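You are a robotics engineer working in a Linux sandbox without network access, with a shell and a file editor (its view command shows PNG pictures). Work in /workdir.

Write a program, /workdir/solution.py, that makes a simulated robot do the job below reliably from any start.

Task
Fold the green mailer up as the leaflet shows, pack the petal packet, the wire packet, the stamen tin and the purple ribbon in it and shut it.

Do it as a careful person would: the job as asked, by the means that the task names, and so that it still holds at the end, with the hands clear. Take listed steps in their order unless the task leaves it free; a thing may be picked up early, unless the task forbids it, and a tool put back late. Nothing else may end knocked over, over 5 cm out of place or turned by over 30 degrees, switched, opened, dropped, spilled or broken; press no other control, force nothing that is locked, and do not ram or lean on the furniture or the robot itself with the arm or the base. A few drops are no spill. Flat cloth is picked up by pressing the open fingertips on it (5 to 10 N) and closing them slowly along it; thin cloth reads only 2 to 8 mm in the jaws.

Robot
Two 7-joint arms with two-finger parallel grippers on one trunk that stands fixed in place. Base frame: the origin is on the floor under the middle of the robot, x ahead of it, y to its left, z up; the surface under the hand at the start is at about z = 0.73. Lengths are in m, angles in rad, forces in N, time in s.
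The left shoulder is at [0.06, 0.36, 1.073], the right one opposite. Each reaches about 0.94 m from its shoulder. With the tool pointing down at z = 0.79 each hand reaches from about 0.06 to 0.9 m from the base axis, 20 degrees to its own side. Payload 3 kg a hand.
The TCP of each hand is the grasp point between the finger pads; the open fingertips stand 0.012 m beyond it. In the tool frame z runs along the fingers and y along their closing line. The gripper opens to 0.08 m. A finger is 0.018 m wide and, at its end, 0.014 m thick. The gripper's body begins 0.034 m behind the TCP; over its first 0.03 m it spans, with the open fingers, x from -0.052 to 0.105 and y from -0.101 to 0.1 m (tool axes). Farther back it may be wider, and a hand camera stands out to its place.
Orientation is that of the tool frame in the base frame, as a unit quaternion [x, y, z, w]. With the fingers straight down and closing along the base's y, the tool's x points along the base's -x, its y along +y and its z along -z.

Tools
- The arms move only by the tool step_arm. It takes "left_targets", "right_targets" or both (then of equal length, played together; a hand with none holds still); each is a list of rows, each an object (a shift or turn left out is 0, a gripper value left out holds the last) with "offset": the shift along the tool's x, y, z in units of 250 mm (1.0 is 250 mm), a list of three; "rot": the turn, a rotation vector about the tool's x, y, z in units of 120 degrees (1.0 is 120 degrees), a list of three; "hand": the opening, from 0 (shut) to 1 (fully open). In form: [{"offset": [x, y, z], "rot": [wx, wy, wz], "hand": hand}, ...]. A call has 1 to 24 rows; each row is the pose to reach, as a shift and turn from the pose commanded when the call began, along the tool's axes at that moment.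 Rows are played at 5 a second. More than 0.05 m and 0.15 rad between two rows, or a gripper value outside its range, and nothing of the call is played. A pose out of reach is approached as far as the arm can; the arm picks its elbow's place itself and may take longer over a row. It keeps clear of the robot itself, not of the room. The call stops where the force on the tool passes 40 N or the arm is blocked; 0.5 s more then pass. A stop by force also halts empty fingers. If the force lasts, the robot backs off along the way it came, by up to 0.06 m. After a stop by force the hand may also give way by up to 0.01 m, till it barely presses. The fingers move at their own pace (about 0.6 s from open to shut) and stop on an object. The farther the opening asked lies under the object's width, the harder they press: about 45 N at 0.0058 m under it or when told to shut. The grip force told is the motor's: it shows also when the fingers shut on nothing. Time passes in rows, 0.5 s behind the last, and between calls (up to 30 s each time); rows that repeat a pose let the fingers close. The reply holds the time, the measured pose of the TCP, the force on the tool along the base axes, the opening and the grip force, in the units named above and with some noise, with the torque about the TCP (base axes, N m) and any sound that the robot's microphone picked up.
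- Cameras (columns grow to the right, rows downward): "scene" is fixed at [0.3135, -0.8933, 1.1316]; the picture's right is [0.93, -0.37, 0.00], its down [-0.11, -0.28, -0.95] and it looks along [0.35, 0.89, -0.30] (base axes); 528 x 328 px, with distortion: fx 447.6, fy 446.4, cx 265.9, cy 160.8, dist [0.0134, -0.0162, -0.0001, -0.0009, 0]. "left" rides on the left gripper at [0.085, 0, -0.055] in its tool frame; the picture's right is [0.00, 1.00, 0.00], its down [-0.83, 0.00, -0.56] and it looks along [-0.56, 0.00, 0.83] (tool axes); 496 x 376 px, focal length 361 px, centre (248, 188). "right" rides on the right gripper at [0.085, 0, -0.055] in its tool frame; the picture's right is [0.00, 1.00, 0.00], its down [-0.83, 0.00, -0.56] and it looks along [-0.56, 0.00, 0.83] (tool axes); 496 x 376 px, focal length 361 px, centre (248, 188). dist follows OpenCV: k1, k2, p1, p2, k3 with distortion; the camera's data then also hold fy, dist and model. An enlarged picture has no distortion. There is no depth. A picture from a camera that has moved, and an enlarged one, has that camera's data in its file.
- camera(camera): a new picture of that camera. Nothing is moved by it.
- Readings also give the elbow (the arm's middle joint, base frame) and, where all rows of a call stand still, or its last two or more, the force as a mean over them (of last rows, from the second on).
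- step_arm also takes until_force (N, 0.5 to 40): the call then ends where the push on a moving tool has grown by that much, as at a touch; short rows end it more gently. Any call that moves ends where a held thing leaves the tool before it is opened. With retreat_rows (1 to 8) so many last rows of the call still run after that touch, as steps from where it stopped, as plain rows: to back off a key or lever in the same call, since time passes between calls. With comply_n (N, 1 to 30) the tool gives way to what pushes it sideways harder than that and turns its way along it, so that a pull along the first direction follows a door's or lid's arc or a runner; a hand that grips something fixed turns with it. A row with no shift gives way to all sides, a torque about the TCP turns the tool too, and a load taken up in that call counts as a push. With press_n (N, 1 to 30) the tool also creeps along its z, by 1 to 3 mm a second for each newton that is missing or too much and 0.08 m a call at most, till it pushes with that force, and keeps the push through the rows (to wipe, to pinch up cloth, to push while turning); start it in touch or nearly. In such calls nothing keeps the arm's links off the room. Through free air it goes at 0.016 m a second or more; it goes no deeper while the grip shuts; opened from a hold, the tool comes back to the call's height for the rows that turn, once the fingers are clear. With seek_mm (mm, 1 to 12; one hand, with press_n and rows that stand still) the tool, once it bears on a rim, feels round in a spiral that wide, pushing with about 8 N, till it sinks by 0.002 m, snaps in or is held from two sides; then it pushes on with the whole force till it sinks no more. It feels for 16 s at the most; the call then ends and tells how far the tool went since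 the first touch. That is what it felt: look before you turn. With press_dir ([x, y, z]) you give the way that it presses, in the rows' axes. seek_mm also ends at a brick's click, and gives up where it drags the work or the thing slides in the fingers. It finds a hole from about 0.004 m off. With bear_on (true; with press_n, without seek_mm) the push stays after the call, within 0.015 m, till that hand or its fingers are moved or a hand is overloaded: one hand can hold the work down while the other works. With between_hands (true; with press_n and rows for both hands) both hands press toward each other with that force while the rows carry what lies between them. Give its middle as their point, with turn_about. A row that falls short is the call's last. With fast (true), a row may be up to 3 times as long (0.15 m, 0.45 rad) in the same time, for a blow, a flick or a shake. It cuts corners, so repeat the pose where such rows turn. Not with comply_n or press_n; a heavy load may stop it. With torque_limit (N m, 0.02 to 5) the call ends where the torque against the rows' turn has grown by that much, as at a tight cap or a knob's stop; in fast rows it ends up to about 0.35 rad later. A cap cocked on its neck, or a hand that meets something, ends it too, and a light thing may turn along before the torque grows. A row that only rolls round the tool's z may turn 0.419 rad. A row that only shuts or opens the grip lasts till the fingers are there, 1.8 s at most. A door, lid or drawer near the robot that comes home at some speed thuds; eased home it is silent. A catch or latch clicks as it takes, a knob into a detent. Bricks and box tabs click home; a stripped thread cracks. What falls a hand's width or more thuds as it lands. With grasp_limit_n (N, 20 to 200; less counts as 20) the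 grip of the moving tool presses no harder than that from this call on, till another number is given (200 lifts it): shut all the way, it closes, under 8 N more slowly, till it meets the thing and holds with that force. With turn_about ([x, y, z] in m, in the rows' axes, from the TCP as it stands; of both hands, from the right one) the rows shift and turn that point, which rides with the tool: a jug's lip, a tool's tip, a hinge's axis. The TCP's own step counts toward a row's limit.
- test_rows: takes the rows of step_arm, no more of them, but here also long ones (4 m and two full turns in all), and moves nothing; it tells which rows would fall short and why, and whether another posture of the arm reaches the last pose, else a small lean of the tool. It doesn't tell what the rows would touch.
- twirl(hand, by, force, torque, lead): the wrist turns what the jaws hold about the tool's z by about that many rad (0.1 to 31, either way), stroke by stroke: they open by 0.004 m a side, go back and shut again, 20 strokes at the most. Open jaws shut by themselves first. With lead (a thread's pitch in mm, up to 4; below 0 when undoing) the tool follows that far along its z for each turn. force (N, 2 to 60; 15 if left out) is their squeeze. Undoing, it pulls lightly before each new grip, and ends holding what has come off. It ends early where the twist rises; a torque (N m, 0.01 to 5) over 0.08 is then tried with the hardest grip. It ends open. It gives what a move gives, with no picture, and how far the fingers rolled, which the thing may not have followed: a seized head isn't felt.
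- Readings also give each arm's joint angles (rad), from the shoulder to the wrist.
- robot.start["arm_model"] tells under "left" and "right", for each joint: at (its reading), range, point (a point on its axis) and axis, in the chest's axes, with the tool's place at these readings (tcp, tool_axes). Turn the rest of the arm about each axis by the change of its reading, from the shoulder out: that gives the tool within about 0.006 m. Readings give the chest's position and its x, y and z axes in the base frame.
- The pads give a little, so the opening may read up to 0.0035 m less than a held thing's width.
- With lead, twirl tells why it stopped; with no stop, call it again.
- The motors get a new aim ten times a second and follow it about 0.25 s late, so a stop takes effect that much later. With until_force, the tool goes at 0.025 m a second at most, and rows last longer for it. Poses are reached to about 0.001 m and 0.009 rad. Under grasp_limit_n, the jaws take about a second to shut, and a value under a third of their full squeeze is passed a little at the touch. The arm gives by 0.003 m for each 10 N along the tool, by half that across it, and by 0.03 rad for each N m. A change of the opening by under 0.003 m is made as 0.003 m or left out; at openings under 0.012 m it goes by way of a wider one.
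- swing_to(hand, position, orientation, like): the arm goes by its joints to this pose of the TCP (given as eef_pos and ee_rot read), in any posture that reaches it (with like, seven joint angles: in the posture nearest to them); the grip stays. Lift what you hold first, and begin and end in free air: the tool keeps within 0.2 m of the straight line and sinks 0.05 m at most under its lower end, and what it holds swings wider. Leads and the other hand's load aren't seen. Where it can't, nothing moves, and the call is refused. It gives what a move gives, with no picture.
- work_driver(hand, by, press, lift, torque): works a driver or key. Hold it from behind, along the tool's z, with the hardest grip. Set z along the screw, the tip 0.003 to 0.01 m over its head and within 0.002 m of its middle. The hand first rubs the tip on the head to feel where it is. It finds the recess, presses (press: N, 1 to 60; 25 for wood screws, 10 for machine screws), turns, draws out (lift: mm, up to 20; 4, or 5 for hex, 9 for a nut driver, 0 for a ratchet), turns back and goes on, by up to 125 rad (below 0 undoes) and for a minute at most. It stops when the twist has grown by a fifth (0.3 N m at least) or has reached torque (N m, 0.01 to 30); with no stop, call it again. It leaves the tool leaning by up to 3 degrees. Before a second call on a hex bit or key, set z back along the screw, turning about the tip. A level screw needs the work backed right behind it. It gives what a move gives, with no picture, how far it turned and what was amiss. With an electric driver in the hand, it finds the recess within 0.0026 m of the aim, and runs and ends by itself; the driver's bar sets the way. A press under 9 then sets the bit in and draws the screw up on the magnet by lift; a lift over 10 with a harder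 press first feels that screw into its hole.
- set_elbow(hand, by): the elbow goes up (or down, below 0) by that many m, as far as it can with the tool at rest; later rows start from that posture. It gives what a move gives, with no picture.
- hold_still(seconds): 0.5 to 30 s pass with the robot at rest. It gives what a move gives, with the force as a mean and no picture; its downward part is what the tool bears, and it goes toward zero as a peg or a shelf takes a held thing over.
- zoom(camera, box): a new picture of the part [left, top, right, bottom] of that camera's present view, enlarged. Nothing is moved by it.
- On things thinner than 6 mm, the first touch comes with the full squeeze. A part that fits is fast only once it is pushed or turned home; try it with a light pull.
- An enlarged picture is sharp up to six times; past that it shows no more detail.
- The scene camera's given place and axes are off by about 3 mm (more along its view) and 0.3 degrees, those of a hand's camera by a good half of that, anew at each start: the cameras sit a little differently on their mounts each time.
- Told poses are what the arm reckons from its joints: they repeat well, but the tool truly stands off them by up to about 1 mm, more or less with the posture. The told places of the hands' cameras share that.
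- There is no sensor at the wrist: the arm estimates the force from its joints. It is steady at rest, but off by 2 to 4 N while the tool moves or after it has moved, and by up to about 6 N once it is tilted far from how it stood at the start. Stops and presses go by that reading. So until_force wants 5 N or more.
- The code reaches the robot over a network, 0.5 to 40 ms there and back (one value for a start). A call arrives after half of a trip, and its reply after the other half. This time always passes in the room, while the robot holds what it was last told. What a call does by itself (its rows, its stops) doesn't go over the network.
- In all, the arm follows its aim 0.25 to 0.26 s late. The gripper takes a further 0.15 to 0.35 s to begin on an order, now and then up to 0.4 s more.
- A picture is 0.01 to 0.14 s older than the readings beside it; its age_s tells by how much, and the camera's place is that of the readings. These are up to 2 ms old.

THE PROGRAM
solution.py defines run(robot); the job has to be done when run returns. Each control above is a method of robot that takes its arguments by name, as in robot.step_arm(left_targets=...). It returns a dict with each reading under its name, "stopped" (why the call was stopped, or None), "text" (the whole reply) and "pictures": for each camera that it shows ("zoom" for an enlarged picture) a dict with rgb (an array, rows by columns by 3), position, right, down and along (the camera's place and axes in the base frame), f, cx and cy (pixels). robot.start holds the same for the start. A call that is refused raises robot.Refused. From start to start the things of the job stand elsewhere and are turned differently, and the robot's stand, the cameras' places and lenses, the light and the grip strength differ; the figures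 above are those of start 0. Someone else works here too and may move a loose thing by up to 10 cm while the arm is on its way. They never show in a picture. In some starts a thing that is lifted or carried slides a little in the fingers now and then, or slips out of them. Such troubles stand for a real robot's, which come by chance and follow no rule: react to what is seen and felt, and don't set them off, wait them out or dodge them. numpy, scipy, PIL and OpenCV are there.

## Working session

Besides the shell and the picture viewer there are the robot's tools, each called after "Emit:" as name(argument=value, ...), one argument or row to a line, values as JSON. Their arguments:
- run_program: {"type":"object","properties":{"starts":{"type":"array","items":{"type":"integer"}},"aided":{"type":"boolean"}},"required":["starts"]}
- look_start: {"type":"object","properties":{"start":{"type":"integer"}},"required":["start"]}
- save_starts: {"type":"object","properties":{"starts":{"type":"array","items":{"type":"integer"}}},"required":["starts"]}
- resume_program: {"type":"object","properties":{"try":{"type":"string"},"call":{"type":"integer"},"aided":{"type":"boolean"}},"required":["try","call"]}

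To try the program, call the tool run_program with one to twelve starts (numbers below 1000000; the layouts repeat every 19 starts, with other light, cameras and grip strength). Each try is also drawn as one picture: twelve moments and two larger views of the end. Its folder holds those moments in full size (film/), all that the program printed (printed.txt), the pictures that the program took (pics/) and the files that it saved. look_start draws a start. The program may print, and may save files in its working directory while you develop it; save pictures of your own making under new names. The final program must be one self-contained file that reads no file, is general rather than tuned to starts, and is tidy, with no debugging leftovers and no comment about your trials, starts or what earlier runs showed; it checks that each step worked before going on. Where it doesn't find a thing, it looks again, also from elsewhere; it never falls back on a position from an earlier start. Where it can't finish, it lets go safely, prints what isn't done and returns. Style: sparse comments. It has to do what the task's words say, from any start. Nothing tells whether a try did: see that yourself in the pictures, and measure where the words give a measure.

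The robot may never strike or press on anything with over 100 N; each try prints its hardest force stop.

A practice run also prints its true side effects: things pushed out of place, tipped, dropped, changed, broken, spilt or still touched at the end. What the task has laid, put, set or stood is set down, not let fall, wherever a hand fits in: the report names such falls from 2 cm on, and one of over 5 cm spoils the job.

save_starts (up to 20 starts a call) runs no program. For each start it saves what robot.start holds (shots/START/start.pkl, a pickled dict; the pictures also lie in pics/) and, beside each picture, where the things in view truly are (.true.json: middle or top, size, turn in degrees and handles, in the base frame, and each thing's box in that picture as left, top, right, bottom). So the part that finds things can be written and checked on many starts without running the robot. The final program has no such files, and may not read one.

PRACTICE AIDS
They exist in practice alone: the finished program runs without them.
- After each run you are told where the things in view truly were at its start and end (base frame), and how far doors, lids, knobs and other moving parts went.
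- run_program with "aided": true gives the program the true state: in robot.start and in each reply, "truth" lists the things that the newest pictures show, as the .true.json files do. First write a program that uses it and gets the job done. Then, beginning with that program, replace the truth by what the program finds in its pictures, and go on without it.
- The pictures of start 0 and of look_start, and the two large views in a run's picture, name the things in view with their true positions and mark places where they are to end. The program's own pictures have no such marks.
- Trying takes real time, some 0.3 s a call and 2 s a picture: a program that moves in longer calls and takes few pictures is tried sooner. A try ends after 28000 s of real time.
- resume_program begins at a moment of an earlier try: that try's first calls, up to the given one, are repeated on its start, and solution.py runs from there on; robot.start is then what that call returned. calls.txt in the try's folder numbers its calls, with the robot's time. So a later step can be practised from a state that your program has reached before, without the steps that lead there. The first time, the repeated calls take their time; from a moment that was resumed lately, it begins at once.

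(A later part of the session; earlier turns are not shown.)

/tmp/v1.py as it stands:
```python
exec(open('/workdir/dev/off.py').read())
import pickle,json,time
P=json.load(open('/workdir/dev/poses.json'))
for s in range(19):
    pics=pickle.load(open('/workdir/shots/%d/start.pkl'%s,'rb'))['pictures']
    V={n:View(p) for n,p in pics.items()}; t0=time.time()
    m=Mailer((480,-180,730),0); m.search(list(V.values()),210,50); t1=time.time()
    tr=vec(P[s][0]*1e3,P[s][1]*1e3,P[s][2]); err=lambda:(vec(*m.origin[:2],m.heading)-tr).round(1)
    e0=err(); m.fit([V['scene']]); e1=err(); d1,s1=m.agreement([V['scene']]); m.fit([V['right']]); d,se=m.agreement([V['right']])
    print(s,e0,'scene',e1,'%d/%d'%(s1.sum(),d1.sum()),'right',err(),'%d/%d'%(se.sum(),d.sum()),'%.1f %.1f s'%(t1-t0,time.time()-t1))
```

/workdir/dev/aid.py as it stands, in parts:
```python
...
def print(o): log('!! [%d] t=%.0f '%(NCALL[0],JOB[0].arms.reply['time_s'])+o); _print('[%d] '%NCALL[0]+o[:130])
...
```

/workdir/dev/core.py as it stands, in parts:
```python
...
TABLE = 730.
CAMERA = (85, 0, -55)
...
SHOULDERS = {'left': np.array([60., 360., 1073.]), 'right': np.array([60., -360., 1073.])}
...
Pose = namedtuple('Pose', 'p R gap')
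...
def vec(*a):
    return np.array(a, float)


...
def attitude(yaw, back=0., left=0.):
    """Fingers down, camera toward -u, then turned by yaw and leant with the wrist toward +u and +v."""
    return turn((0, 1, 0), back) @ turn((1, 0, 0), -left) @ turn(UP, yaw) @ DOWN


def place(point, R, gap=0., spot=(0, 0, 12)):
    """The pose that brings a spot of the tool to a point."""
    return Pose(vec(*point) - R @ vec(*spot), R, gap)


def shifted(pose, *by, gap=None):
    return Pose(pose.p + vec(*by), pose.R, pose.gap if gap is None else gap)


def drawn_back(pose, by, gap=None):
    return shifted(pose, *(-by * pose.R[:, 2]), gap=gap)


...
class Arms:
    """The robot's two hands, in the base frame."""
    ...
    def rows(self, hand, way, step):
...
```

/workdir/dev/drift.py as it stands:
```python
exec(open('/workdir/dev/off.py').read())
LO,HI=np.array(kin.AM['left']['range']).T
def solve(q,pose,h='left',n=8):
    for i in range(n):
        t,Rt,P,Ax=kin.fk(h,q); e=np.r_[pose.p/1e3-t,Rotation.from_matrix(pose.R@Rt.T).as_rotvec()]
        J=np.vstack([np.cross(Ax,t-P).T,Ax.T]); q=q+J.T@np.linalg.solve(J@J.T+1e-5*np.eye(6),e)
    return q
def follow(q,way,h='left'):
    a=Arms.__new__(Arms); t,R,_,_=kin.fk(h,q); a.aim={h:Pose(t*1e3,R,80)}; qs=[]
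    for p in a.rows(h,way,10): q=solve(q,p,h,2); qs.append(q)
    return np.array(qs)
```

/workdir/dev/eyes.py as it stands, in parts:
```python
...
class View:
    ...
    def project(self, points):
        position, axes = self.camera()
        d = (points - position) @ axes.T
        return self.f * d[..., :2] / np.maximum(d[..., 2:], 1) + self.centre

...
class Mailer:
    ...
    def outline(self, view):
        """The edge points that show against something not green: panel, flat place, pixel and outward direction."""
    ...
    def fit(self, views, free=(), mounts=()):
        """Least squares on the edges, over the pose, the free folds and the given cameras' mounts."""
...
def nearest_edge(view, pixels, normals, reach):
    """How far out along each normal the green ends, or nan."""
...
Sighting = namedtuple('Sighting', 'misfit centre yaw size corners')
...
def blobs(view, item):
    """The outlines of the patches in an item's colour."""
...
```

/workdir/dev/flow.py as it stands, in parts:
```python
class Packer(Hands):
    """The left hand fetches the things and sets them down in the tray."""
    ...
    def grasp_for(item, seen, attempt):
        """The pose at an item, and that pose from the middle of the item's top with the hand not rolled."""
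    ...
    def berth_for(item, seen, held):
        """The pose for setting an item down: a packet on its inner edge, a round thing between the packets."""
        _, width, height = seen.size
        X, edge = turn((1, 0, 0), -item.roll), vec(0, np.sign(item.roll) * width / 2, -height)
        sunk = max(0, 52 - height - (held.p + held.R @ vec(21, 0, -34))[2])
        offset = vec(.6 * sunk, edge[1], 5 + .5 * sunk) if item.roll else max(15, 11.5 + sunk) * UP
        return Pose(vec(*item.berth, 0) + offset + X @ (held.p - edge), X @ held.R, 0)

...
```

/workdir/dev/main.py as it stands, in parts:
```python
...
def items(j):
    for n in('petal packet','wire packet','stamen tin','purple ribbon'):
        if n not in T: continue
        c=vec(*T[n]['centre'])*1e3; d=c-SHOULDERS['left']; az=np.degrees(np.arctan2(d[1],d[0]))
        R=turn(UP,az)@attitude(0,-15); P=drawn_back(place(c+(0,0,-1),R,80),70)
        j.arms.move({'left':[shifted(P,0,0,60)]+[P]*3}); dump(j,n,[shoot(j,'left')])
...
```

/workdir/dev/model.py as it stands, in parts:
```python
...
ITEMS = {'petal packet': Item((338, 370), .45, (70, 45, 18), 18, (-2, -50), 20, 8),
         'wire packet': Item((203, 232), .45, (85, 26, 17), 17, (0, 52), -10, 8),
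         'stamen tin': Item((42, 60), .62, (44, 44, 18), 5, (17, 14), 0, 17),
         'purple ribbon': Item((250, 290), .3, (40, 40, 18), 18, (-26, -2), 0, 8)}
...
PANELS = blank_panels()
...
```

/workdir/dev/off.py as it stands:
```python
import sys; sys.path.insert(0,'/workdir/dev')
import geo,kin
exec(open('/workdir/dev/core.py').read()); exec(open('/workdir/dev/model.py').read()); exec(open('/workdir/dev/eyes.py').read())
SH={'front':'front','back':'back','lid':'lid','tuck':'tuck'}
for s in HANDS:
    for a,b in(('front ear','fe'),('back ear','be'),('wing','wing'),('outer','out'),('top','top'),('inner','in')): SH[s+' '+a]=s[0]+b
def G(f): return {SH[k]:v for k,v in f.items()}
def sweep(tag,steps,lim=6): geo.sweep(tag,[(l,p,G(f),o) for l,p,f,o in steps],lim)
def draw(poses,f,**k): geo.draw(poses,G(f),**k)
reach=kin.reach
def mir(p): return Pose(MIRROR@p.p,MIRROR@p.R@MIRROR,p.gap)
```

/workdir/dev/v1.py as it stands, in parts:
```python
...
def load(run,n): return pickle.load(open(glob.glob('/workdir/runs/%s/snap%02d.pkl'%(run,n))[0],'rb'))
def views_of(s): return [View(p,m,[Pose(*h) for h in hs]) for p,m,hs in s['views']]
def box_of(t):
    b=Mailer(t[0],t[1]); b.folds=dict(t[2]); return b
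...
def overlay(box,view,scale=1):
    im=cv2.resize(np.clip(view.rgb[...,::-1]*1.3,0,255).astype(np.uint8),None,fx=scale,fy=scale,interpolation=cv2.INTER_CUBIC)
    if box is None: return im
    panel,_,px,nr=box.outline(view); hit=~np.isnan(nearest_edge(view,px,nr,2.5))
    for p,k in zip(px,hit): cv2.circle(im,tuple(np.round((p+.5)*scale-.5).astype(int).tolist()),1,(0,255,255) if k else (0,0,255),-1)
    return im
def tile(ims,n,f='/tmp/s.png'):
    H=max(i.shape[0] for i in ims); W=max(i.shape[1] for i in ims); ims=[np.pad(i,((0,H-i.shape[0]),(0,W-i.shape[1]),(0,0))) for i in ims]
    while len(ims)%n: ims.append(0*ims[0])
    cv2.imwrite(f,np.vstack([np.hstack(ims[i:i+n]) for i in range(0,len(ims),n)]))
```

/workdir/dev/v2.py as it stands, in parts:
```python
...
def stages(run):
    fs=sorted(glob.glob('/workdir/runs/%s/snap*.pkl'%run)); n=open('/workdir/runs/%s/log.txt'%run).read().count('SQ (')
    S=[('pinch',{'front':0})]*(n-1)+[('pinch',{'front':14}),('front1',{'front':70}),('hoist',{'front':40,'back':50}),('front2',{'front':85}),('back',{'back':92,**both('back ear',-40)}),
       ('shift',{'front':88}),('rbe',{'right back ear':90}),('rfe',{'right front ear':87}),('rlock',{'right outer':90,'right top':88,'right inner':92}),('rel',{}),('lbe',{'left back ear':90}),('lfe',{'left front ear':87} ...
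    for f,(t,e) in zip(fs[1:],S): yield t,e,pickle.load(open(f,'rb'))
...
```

```bash
cd /workdir; cat > /tmp/a.py <<'E'
exec(open('/workdir/dev/drift.py').read()); exec(open('/workdir/dev/job.py').read()); exec(open('/workdir/dev/flow.py').read())
def follow(q,way,h='left'):
    a=Arms.__new__(Arms); t,R,_,_=kin.fk(h,q); a.aim={h:Pose(t*1e3,R,80)}; qs=[]
    for p in a.rows(h,way,30): q=solve(q,p,h,2); qs.append(q)
    return np.array(qs)
S=place((520,220,TABLE+330),attitude(0),80,(0,0,0)); O=vec(512,-230,TABLE)
def B(p): return shifted(p,*O)
item=ITEMS['petal packet']
def cycle(x,y,off,rule,q3=0):
    bearing=np.degrees(np.arctan2(y-360,x-60)); seen=Sighting(0,vec(x,y,745),bearing+off,vec(*item.size),0)
    g,held=Packer.grasp_for(item,seen,0); berth=Packer.berth_for(item,seen,held); ab=drawn_back(g,70)
    q=solve(vec(.3-q3,-.2,q3,2.3,0,1,.4),S); Q=[follow(q,[shifted(ab,0,0,60)])]; q=Q[-1][-1]
    if 'C' in rule: q=kin.ik('left',shifted(ab,0,0,60).p/1e3,ab.R,vec(q[0]+q[2],q[1],0,q[3],0,q[5],q[6]))[0]
    Q.append(follow(q,[ab,g,shifted(g,0,0,36)])); st=shifted(g,*-O); st=shifted(st,0,0,36)
    way=[]
    if 'B' in rule: way+=[held._replace(p=st.p)]
    if 'R' in rule:
        r=(g.p-SHOULDERS['left'])*(1,1,0); n=np.linalg.norm(r); way+=[shifted(way[-1] if way else st,*(r/n*max(0,520-n)))]
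    way+=[held._replace(p=vec(-30,np.clip(st.p[1],180,270),62)),held._replace(p=vec(-30,180,104)),held._replace(p=vec(berth.p[0]-12,berth.p[1],104)),berth,place((-110,20,300),attitude(0),80,CAMERA)]
    Q.append(follow(Q[-1][-1],list(map(B,way)))); Q=np.vstack(Q)
    return min((Q-LO).min(),(HI-Q).min()),Q[-1,2]
for rule,q3 in (('A',0),('A',.5),('B',0),('R',0),('BR',0),('C',0)):
    r=np.array([[[cycle(x,y,off,rule,q3) for off in (-98,-50,0,78)] for y in (60,220,400)] for x in (340,400,480,600,760)])
    print(rule,q3,'margin',r[...,0].min(2).round(1).tolist(),'q3 at box %.1f..%.1f'%(r[...,1].min(),r[...,1].max()))
E
time python3 /tmp/a.py
```

```text
A 0 margin [[-0.1, -0.6, -6.7], [0.0, -0.3, -0.3], [0.2, 0.1, 0.2], [0.4, 0.4, 0.5], [0.6, 0.6, 0.7]] q3 at box -3.7..3.8
A 0.5 margin [[-0.3, -0.3, -1.7], [-0.2, -0.4, -0.5], [0.0, -0.1, -0.1], [0.2, 0.2, 0.2], [0.4, 0.4, 0.4]] q3 at box -3.7..3.2
B 0 margin [[-0.1, -0.6, -31.1], [0.0, -0.3, -0.3], [0.2, 0.1, 0.2], [0.4, 0.4, 0.5], [0.6, 0.6, 0.7]] q3 at box -24.4..1.0
R 0 margin [[-0.1, -0.6, -6.7], [0.0, -0.3, -0.3], [0.2, 0.1, 0.2], [0.4, 0.4, 0.5], [0.6, 0.6, 0.7]] q3 at box -3.2..2.7
BR 0 margin [[-0.1, -0.6, -93.0], [0.0, -0.3, -0.3], [0.2, 0.1, 0.2], [0.4, 0.4, 0.5], [0.6, 0.6, 0.7]] q3 at box -33.0..0.9
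C 0 margin [[0.1, -0.5, -0.7], [0.3, -0.1, -0.3], [0.4, 0.2, 0.2], [0.5, 0.4, 0.4], [0.6, 0.6, 0.6]] q3 at box -0.8..0.9
real	0m12.419s
user	0m12.448s
sys	0m0.079s
```

```bash
cd /workdir; python3 - <<'E'
s=open('/tmp/a.py').read()
s=s[:s.index('for rule,q3')].replace("return min((Q-LO).min(),(HI-Q).min()),Q[-1,2]","M=np.minimum(Q-LO,HI-Q); i,j=np.unravel_index(M.argmin(),M.shape); return '%.1f q%d@%d/%d'%(M.min(),j+1,i,len(Q))")
s+='''
for rule in ('A','C','CB','CR','CBR'):
  for x,y in ((340,220),(340,380),(400,220),(400,380)): print(rule,x,y,[cycle(x,y,off,rule) for off in (-98,-50,0,78)])
'''
open('/tmp/b.py','w').write(s)
E
python3 /tmp/b.py; python3 - <<'E'
import json,glob
for i in range(19):
    for f in glob.glob('/workdir/shots/%d/pics/*scene*.true.json'%i):
        T=json.load(open(f)); T=T if isinstance(T,list) else T.get('things',T)
        p=[(t['name'][:2],int(t['centre'][0]*1e3),int(t['centre'][1]*1e3)) for t in T if t['name'][:2] in('pe','wi','st','pu')]
        if p and min(x[1] for x in p)<500: print(i,p)
E
```

```text
A 340 220 ['0.1 q4@16/62', '-0.0 q4@9/50', '-0.1 q4@8/47', '-0.6 q7@13/47']
A 340 380 ['-1.7 q1@37/55', '-1.7 q1@36/54', '-0.2 q4@10/54', '-0.7 q7@15/54']
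A 400 220 ['0.2 q4@15/62', '0.1 q4@9/50', '0.1 q4@7/45', '-0.3 q7@12/46']
A 400 380 ['0.1 q4@12/54', '0.0 q4@9/52', '0.0 q4@8/51', '-0.3 q7@15/53']
C 340 220 ['0.1 q4@15/62', '-0.0 q4@9/51', '-0.1 q4@8/49', '-0.5 q7@13/47']
C 340 380 ['-0.0 q4@11/56', '-0.1 q4@10/57', '-0.2 q4@10/59', '-0.7 q7@17/56']
C 400 220 ['0.2 q4@15/62', '0.1 q4@9/50', '0.1 q4@7/45', '-0.1 q7@12/46']
C 400 380 ['0.1 q4@11/54', '0.0 q4@9/52', '0.0 q4@8/51', '-0.3 q7@15/53']
CB 340 220 ['0.1 q4@15/70', '-0.0 q4@9/59', '-0.1 q4@8/53', '-0.5 q7@13/54']
CB 340 380 ['-19.9 q1@67/68', '-0.1 q4@10/63', '-0.2 q4@10/60', '-0.7 q7@17/67']
CB 400 220 ['0.2 q4@15/69', '0.1 q4@9/57', '0.1 q4@7/48', '-0.1 q7@12/53']
CB 400 380 ['0.1 q4@11/66', '0.0 q4@9/58', '0.0 q4@8/52', '-0.3 q7@15/64']
CR 340 220 ['0.1 q4@15/69', '-0.0 q4@9/58', '-0.1 q4@8/52', '-0.5 q7@13/53']
CR 340 380 ['-0.0 q4@11/64', '-0.1 q4@10/66', '-0.2 q4@10/68', '-0.7 q7@17/64']
CR 400 220 ['0.2 q4@15/68', '0.1 q4@9/56', '0.1 q4@7/49', '-0.1 q7@12/52']
CR 400 380 ['0.1 q4@11/61', '0.0 q4@9/60', '0.0 q4@8/59', '-0.3 q7@15/60']
CBR 340 220 ['0.1 q4@15/73', '-0.0 q4@9/62', '-0.1 q4@8/56', '-0.5 q7@13/57']
CBR 340 380 ['-0.0 q4@11/76', '-0.1 q4@10/72', '-0.2 q4@10/69', '-0.7 q7@17/75']
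CBR 400 220 ['0.2 q4@15/73', '0.1 q4@9/61', '0.1 q4@7/52', '-0.1 q7@12/57']
CBR 400 380 ['0.1 q4@11/73', '0.0 q4@9/66', '0.0 q4@8/60', '-0.3 q7@15/71']
2 [('pe', 627, 223), ('wi', 594, 145), ('st', 498, 278), ('pu', 465, 199)]
5 [('pe', 581, 179), ('wi', 496, 185), ('st', 590, 319), ('pu', 505, 324)]
11 [('pe', 578, 128), ('wi', 496, 149), ('st', 613, 263), ('pu', 531, 285)]
13 [('pe', 396, 345), ('wi', 481, 335), ('st', 380, 206), ('pu', 464, 196)]
```

```bash
cd /workdir; cat > /tmp/a.py <<'E'
exec(open('/workdir/dev/v1.py').read())
ims=[]
for n in (50,51):
    s=load('081_start32',n); v=views_of(s)[0]; t=s['things']['stamen tin']; px=v.project(vec(*t['centre'])*1e3+(0,0,9)); print(t['centre'],px.round(),len(blobs(v,ITEMS['stamen tin'])))
    hsv=cv2.cvtColor(v.rgb,cv2.COLOR_RGB2HSV); x,y=px.astype(int).clip(3,370); print(np.median(hsv[y-3:y+4,x-8:x+8].reshape(-1,3),0))
    ims.append(overlay(None,v))
s=load('081_start24',1); v=views_of(s); ims.append(overlay(box_of(s['got']),v[1]))
tile(ims,3)
E
python3 /tmp/a.py; dev/ev 081_start32 'SIGHT.*tin' | tail -3;  dev/ev 081_start24 'LOOK' | head -4; python3 -c "
import pickle,glob,numpy as np
for d in sorted(glob.glob('/workdir/runs/08[01]*')):
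    s=pickle.load(open(sorted(glob.glob(d+'/state*'))[0],'rb')); print(d[-2:],{h:np.round(m,1).tolist() for h,m in s['mounts'].items()})" | sed 's/, /,/g'
```

```text
[0.38, 0.206, 0.745] [230.  38.] 1
[ 55.046753     0.45521018 230.91608   ]
[0.38, 0.206, 0.745] [467.  28.] 0
[3.2634155e+02 1.3544108e-02 2.0460889e+02]
[570] SIGHT 110 stamen tin [388.0, 189.0, 752.0] yaw 262 m3.3 h44 err[7.6, -17.5, 7.0]
[572] SIGHT 111 stamen tin [379.0, 205.0, 741.0] yaw 1 m0.5 h18 err[-1.2, -1.3, -3.6]
[574] SIGHT 112 stamen tin [383.0, 205.0, 742.0] yaw 5 m0.5 h18 err[3.5, -1.0, -3.1]
=== 081_start24
[5] LOOK 01 431/515 (386,-144,-17.4) lfe=5 err(-3.6,3.8,-0.1) lfe:5/-0
[19] LOOK 02 499/517 (386,-148,-17.4)  err(-2.2,0.1,-0.1) 
[35] LOOK 11 503/518 (386,-147,-17.5) front=1 err(-2.0,0.5,-0.3) 
20 {'left': [0.1,-1.1,-1.1,-0.5,0.2,-1.0],'right': [0.3,0.6,0.9,-0.0,0.0,0.0]}
23 {'left': [-0.3,0.2,-1.7,0.3,0.6,-0.1],'right': [0.8,-0.6,3.0,-0.9,-1.0,0.3]}
25 {'left': [1.3,1.0,0.1,1.0,-1.2,-0.2],'right': [-0.6,-0.9,0.2,-0.7,0.2,-0.3]}
27 {'left': [-0.6,-0.3,-1.4,0.1,0.6,0.6],'right': [-0.1,1.1,-0.2,0.7,0.1,-0.2]}
30 {'left': [0.3,-0.5,-2.6,-0.1,0.4,-0.3],'right': [1.4,0.1,-1.2,0.0,-0.9,0.3]}
35 {'left': [-0.1,0.9,0.5,0.4,-0.2,0.9],'right': [0.6,-0.3,-0.4,-0.4,-0.5,0.0]}
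19 {'left': [-0.6,0.0,-0.9,0.1,0.3,1.0],'right': [-1.8,0.4,0.7,0.3,1.4,-0.3]}
21 {'left': [-0.1,1.7,-0.0,0.4,0.0,0.9],'right': [-0.4,-0.9,0.6,0.1,-0.0,-0.1]}
22 {'left': [-0.4,-1.1,-0.7,-0.5,0.0,0.1],'right': [0.2,1.5,1.5,0.8,-0.3,-0.5]}
24 {'left': [0.3,0.5,-2.6,0.8,0.2,-0.4],'right': [-0.3,-1.8,-1.2,-1.5,0.3,0.1]}
26 {'left': [0.9,0.3,-1.1,0.6,-0.6,-0.3],'right': [-0.1,-0.9,-0.7,0.2,-0.2,0.1]}
28 {'left': [1.1,-0.1,0.3,0.4,-1.0,-0.8],'right': [-0.5,-0.2,-2.1,0.3,0.1,0.6]}
29 {'left': [-1.3,-1.3,-2.6,-0.2,1.4,-0.3],'right': [0.6,0.6,-0.8,0.6,-0.7,-0.2]}
31 {'left': [1.8,1.1,-0.9,0.9,-1.2,0.6],'right': [-0.8,-1.5,-1.2,0.1,0.5,0.0]}
32 {'left': [0.9,-0.1,-0.6,0.5,-0.9,0.3],'right': [1.9,-0.3,-0.4,0.1,-1.5,-0.3]}
33 {'left': [-0.4,0.1,0.9,0.1,0.5,-0.8],'right': [0.5,0.1,0.8,0.2,-1.2,0.4]}
```

View /tmp/s.png

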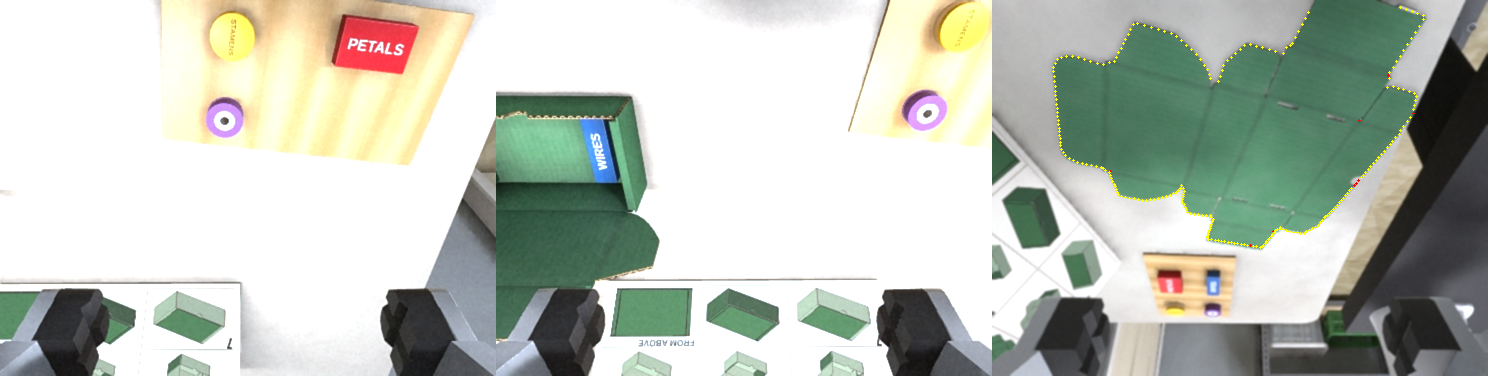

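```bash
cd /workdir; cat > /tmp/a.py <<'E'
exec(open('/workdir/dev/v1.py').read())
from collections import defaultdict
res=defaultdict(list); names=list(PANELS)
for f in glob.glob('/workdir/runs/081*/snap*.pkl'):
    s=pickle.load(open(f,'rb'))
    if s['tag']!='look' or len(s['views'])<2 or not s['got'] or s['got'][2]['left outer']<85: continue
    b=box_of(s['got'])
    for n,a in s['folds'].items():
        if s['live'][n]: b.folds[n]=a
    vs=views_of(s); b.fit(vs)
    for v in vs:
        panel,flat,px,nr=b.outline(v); off=nearest_edge(v,px,nr,4)
        for p,fl,o in zip(panel,flat,off):
            n=names[p].replace('left ','').replace('right ','')
            if np.isfinite(o) and n in('outer','floor','top','front','back','lid'):
                O=PANELS[names[p]].outline; k='v%d'%abs(fl[1]) if np.isclose(fl[1],O[:,1],atol=.01).any() else 'u%d'%fl[0]
                res[(b.folds['lid']>50,n,k)].append(o)
for k in sorted(res):
    if len(res[k])>150: print(k,len(res[k]),'%.2f px'%np.median(res[k]))
E
python3 /tmp/a.py
```

```text
(False, 'front', 'u-114') 2881 -0.89 px
(False, 'lid', 'v84') 717 1.13 px
(False, 'outer', 'u-58') 936 -2.06 px
(False, 'outer', 'u58') 949 -0.24 px
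(False, 'outer', 'v154') 165 1.94 px
(False, 'outer', 'v97') 1976 -0.71 px
(False, 'top', 'u-54') 203 -0.68 px
(False, 'top', 'v154') 1874 -0.49 px
(np.True_, 'lid', 'u114') 504 -0.32 px
(np.True_, 'lid', 'u224') 503 -0.21 px
(np.True_, 'outer', 'u-58') 178 -1.13 px
(np.True_, 'outer', 'u58') 183 -1.10 px
(np.True_, 'outer', 'v97') 341 -0.56 px
(np.True_, 'top', 'v154') 294 -0.66 px
```

```bash
cd /workdir; ls; wc -l dev/*.py solution.py; cat dev/b; cat dev/core.py
```

```text
__pycache__
dev
pics
runs
shots
solution.py
start0
   136 dev/aid.py
   202 dev/core.py
    11 dev/drift.py
    35 dev/dry.py
   292 dev/eyes.py
   246 dev/flow.py
    99 dev/geo.py
   444 dev/job.py
    48 dev/kin.py
    75 dev/main.py
    55 dev/model.py
    11 dev/off.py
     2 dev/sub.py
    45 dev/sv.py
    20 dev/v1.py
     8 dev/v2.py
     4 dev/v3.py
    16 dev/v4.py
  1377 solution.py
  3126 total
#!/bin/bash
# b            -> dev build (logging only);  b final -> clean build;  b RUN CALL extra.py -> resume build with saved state
cd /workdir; (cat dev/core.py dev/model.py dev/eyes.py; echo; echo; cat dev/job.py dev/flow.py; if [ "$1" != final ]; then cat dev/aid.py; fi
if [ -n "$2" ]; then python3 -c "
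import pickle,glob
print('STATE=',repr(pickle.load(open(glob.glob('runs/$1')[0]+'/state%03d.pkl'%$2,'rb'))).replace('np.float64',''))"; cat $3; fi) > solution.py; python3 -m py_compile solution.py
"""Fold the green mailer, pack the four things into it and shut it.

Lengths are in mm and angles in degrees. The mailer's frame has its origin on the table under the middle of
the floor panel, u toward the lid, v to the left and z up.
"""
import re
from collections import Counter, namedtuple
from copy import deepcopy
from itertools import product

import cv2
import numpy as np
from scipy import ndimage
from scipy.optimize import least_squares
from scipy.spatial.transform import Rotation

HANDS = ('left', 'right')
DOWN = np.diag([-1., 1., -1.])
MIRROR = np.diag([1., -1., 1.])
UP = np.array([0., 0., 1.])
CARD = 3.
TABLE = 730.
CAMERA = (85, 0, -55)
GIVE = np.array([.15, .15, .3])
SHOULDERS = {'left': np.array([60., 360., 1073.]), 'right': np.array([60., -360., 1073.])}
POSTURES = {'left': np.array([.4, 0, .1, 2.1, .3, .9, -1.2]), 'right': np.array([-.5, 0, .1, 2.2, .3, 1.1, -2.1])}

Pose = namedtuple('Pose', 'p R gap')


class Setback(Exception):
    """A step did not have its effect."""


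class Stuck(Setback):
    """An arm cannot follow its way."""


def vec(*a):
    return np.array(a, float)


def cs(angle):
    return np.cos(np.radians(angle)), np.sin(np.radians(angle))


def turn(axis, angle):
    x, y, z = axis
    K = np.array([[0, -z, y], [z, 0, -x], [-y, x, 0.]])
    c, s = cs(angle)
    return np.eye(3) + s * K + (1 - c) * K @ K


def attitude(yaw, back=0., left=0.):
    """Fingers down, camera toward -u, then turned by yaw and leant with the wrist toward +u and +v."""
    return turn((0, 1, 0), back) @ turn((1, 0, 0), -left) @ turn(UP, yaw) @ DOWN


def place(point, R, gap=0., spot=(0, 0, 12)):
    """The pose that brings a spot of the tool to a point."""
    return Pose(vec(*point) - R @ vec(*spot), R, gap)


def shifted(pose, *by, gap=None):
    return Pose(pose.p + vec(*by), pose.R, pose.gap if gap is None else gap)


def drawn_back(pose, by, gap=None):
    return shifted(pose, *(-by * pose.R[:, 2]), gap=gap)


def tip_corners(pose, fingers=(1, -1)):
    corners = [(x, f * (pose.gap / 2 + y), z) for f in fingers for y in (0, 13)
               for x, z in ((-9, 8), (-6, 12), (6, 12), (9, 8))]
    return pose.p + np.array(corners) @ pose.R.T


def hand_blocks(pose):
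    """The corners of the blocks that a hand fills: fingers, body, camera and wrist."""
    half = pose.gap / 2
    spans = [((-11, 11), (s * half, s * (half + 27)), (-34, 13)) for s in (1, -1)]
    spans += [((-55, 32), (-105, 105), (-110, -32)), ((25, 115), (-16, 16), (-85, -40)),
              ((-75, 75), (-95, 95), (-330, -100))]
    return [pose.p + np.array(list(product(*span))) @ pose.R.T for span in spans]


def against(pose, point, normal, fingers=(1, -1)):
    """The pose moved along a plane's normal until the fingertips just touch the plane."""
    return shifted(pose, *(-((tip_corners(pose, fingers) - point) @ normal).min() * normal))


def at_height(pose, z):
    return against(pose, z * UP, UP)


def lean_and_yaw(R, hand):
    """Splits an attitude, with the yaw counted within the range of that hand's wrist."""
    axis = np.cross(UP, -R[:, 2])
    size = np.linalg.norm(axis)
    lean = axis * np.arctan2(size, -R[2, 2]) / max(size, 1e-9)
    flat = Rotation.from_rotvec(-lean).as_matrix() @ R @ DOWN
    middle = -80 if hand == 'left' else 70
    return lean, (np.degrees(np.arctan2(flat[1, 0], flat[0, 0])) - middle + 180) % 360 - 180 + middle


class Arms:
    """The robot's two hands, in the base frame."""

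    def __init__(self, robot):
        self.robot = robot
        self.reply = robot.start
        self.clicks = 0
        self.aim = {h: self.pose(h) for h in HANDS}

    def call(self, control, **arguments):
        reply = getattr(self.robot, control)(**arguments)
        if 'left_eef_pos' in reply:
            self.reply = reply
            self.clicks += bool(re.search('heard: .*click', reply['text']))
        return reply

    def pose(self, hand):
        r = self.reply
        return Pose(vec(*r[hand + '_eef_pos']) * 1e3, Rotation.from_quat(r[hand + '_ee_rot']).as_matrix(),
                    r[hand + '_gripper_width'] * 1e3)

    def force(self, hand):
        return vec(*self.reply[hand + '_contact_force'])

    def joints(self, hand):
        return vec(*self.reply[hand + '_joint angles'])

    def check(self, hand, slack=9):
        if np.linalg.norm(self.aim[hand].p - self.pose(hand).p) > slack + .5 * np.linalg.norm(self.force(hand)):
            raise Setback('the %s hand fell short' % hand)

    def swing(self, hand, pose, like):
        try:
            self.call('swing_to', hand=hand, position=(pose.p / 1e3).tolist(),
                      orientation=Rotation.from_matrix(pose.R).as_quat().tolist(), like=like.tolist())
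        except self.robot.Refused:
            return
        self.aim[hand] = pose

    def settle(self, hand):
        """Takes up a difference between a free hand's aim and its place, such as a stop leaves."""
        self.check(hand)
        aim, pose = self.aim[hand], self.pose(hand)
        if np.linalg.norm(aim.p - pose.p) > 1.6 or Rotation.from_matrix(aim.R.T @ pose.R).magnitude() > .012:
            self.aim[hand] = pose._replace(gap=aim.gap)

    def wait(self, seconds):
        self.call('hold_still', seconds=seconds)

    def rows(self, hand, way, step):
        rows, last = [], self.aim[hand]
        for pose in way:
            (lean0, yaw0), (lean1, yaw1) = lean_and_yaw(last.R, hand), lean_and_yaw(pose.R, hand)
            angle = np.hypot(np.degrees(np.linalg.norm(lean1 - lean0)), yaw1 - yaw0)
            n = max(1, int(np.ceil(max(np.linalg.norm(pose.p - last.p) / step, angle / 8) - .01)))
            for t in np.arange(1, n + 1) / n:
                R = Rotation.from_rotvec(lean0 + t * (lean1 - lean0)).as_matrix() @ turn(UP, yaw0 + t * (yaw1 - yaw0))
                rows.append(Pose(last.p + t * (pose.p - last.p), R @ DOWN, last.gap + t * (pose.gap - last.gap)))
            last = pose
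        return rows

    def move(self, ways, step=45., slips=False, exact=True, **options):
        """Plays each hand's list of poses; raises Setback where a hand is stopped or falls far short."""
        hitches, n = 0, np.inf
        while any(ways.values()):
            plan = {h: self.rows(h, way, step) for h, way in ways.items()}
            before, n = n, max(map(len, plan.values()))
            hitches += n >= before
            if hitches > 4:
                raise Stuck('an arm cannot follow its way')
            plan = {h: rows + rows[-1:] * (n - len(rows)) for h, rows in plan.items()}
            targets = {}
            for h, rows in plan.items():
                p, R, _ = self.aim[h]
                targets[h + '_targets'] = [
                    {'offset': (R.T @ (row.p - p) / 250).tolist(),
                     'rot': (np.degrees(Rotation.from_matrix(R.T @ row.R).as_rotvec()) / 120).tolist(),
                     'hand': float(np.clip(row.gap / 80, 0, 1))} for row in rows[:22]]
            reply = self.call('step_arm', **targets, **options)
            stopped, short = reply['stopped'], dict(re.findall(r'(\w+) hand out of reach.*?row (\d+)', reply['text']))
            row = re.search(r'row (\d+)', stopped or '')
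            played = min(n, 22, *map(int, short.values()), int(row[1]) if row else n)
            for h, rows in plan.items():
                self.aim[h] = rows[played - 1]
                if exact and not stopped:
                    self.check(h, 25 if h in short else 9)
            for h in short:
                p, R, _ = self.pose(h)
                self.aim[h] = Pose(p - R @ (GIVE * (self.force(h) @ R)), R, self.aim[h].gap)
            if stopped:
                for h in HANDS if 'now the measured' in stopped else plan:
                    self.aim[h] = self.pose(h)._replace(gap=self.aim[h].gap)
                if not slips or 'held thing left' not in stopped:
                    raise Setback('a hand was stopped: ' + stopped[:90])
                played -= 1
            ways = {h: rows[played:] for h, rows in plan.items()}
```

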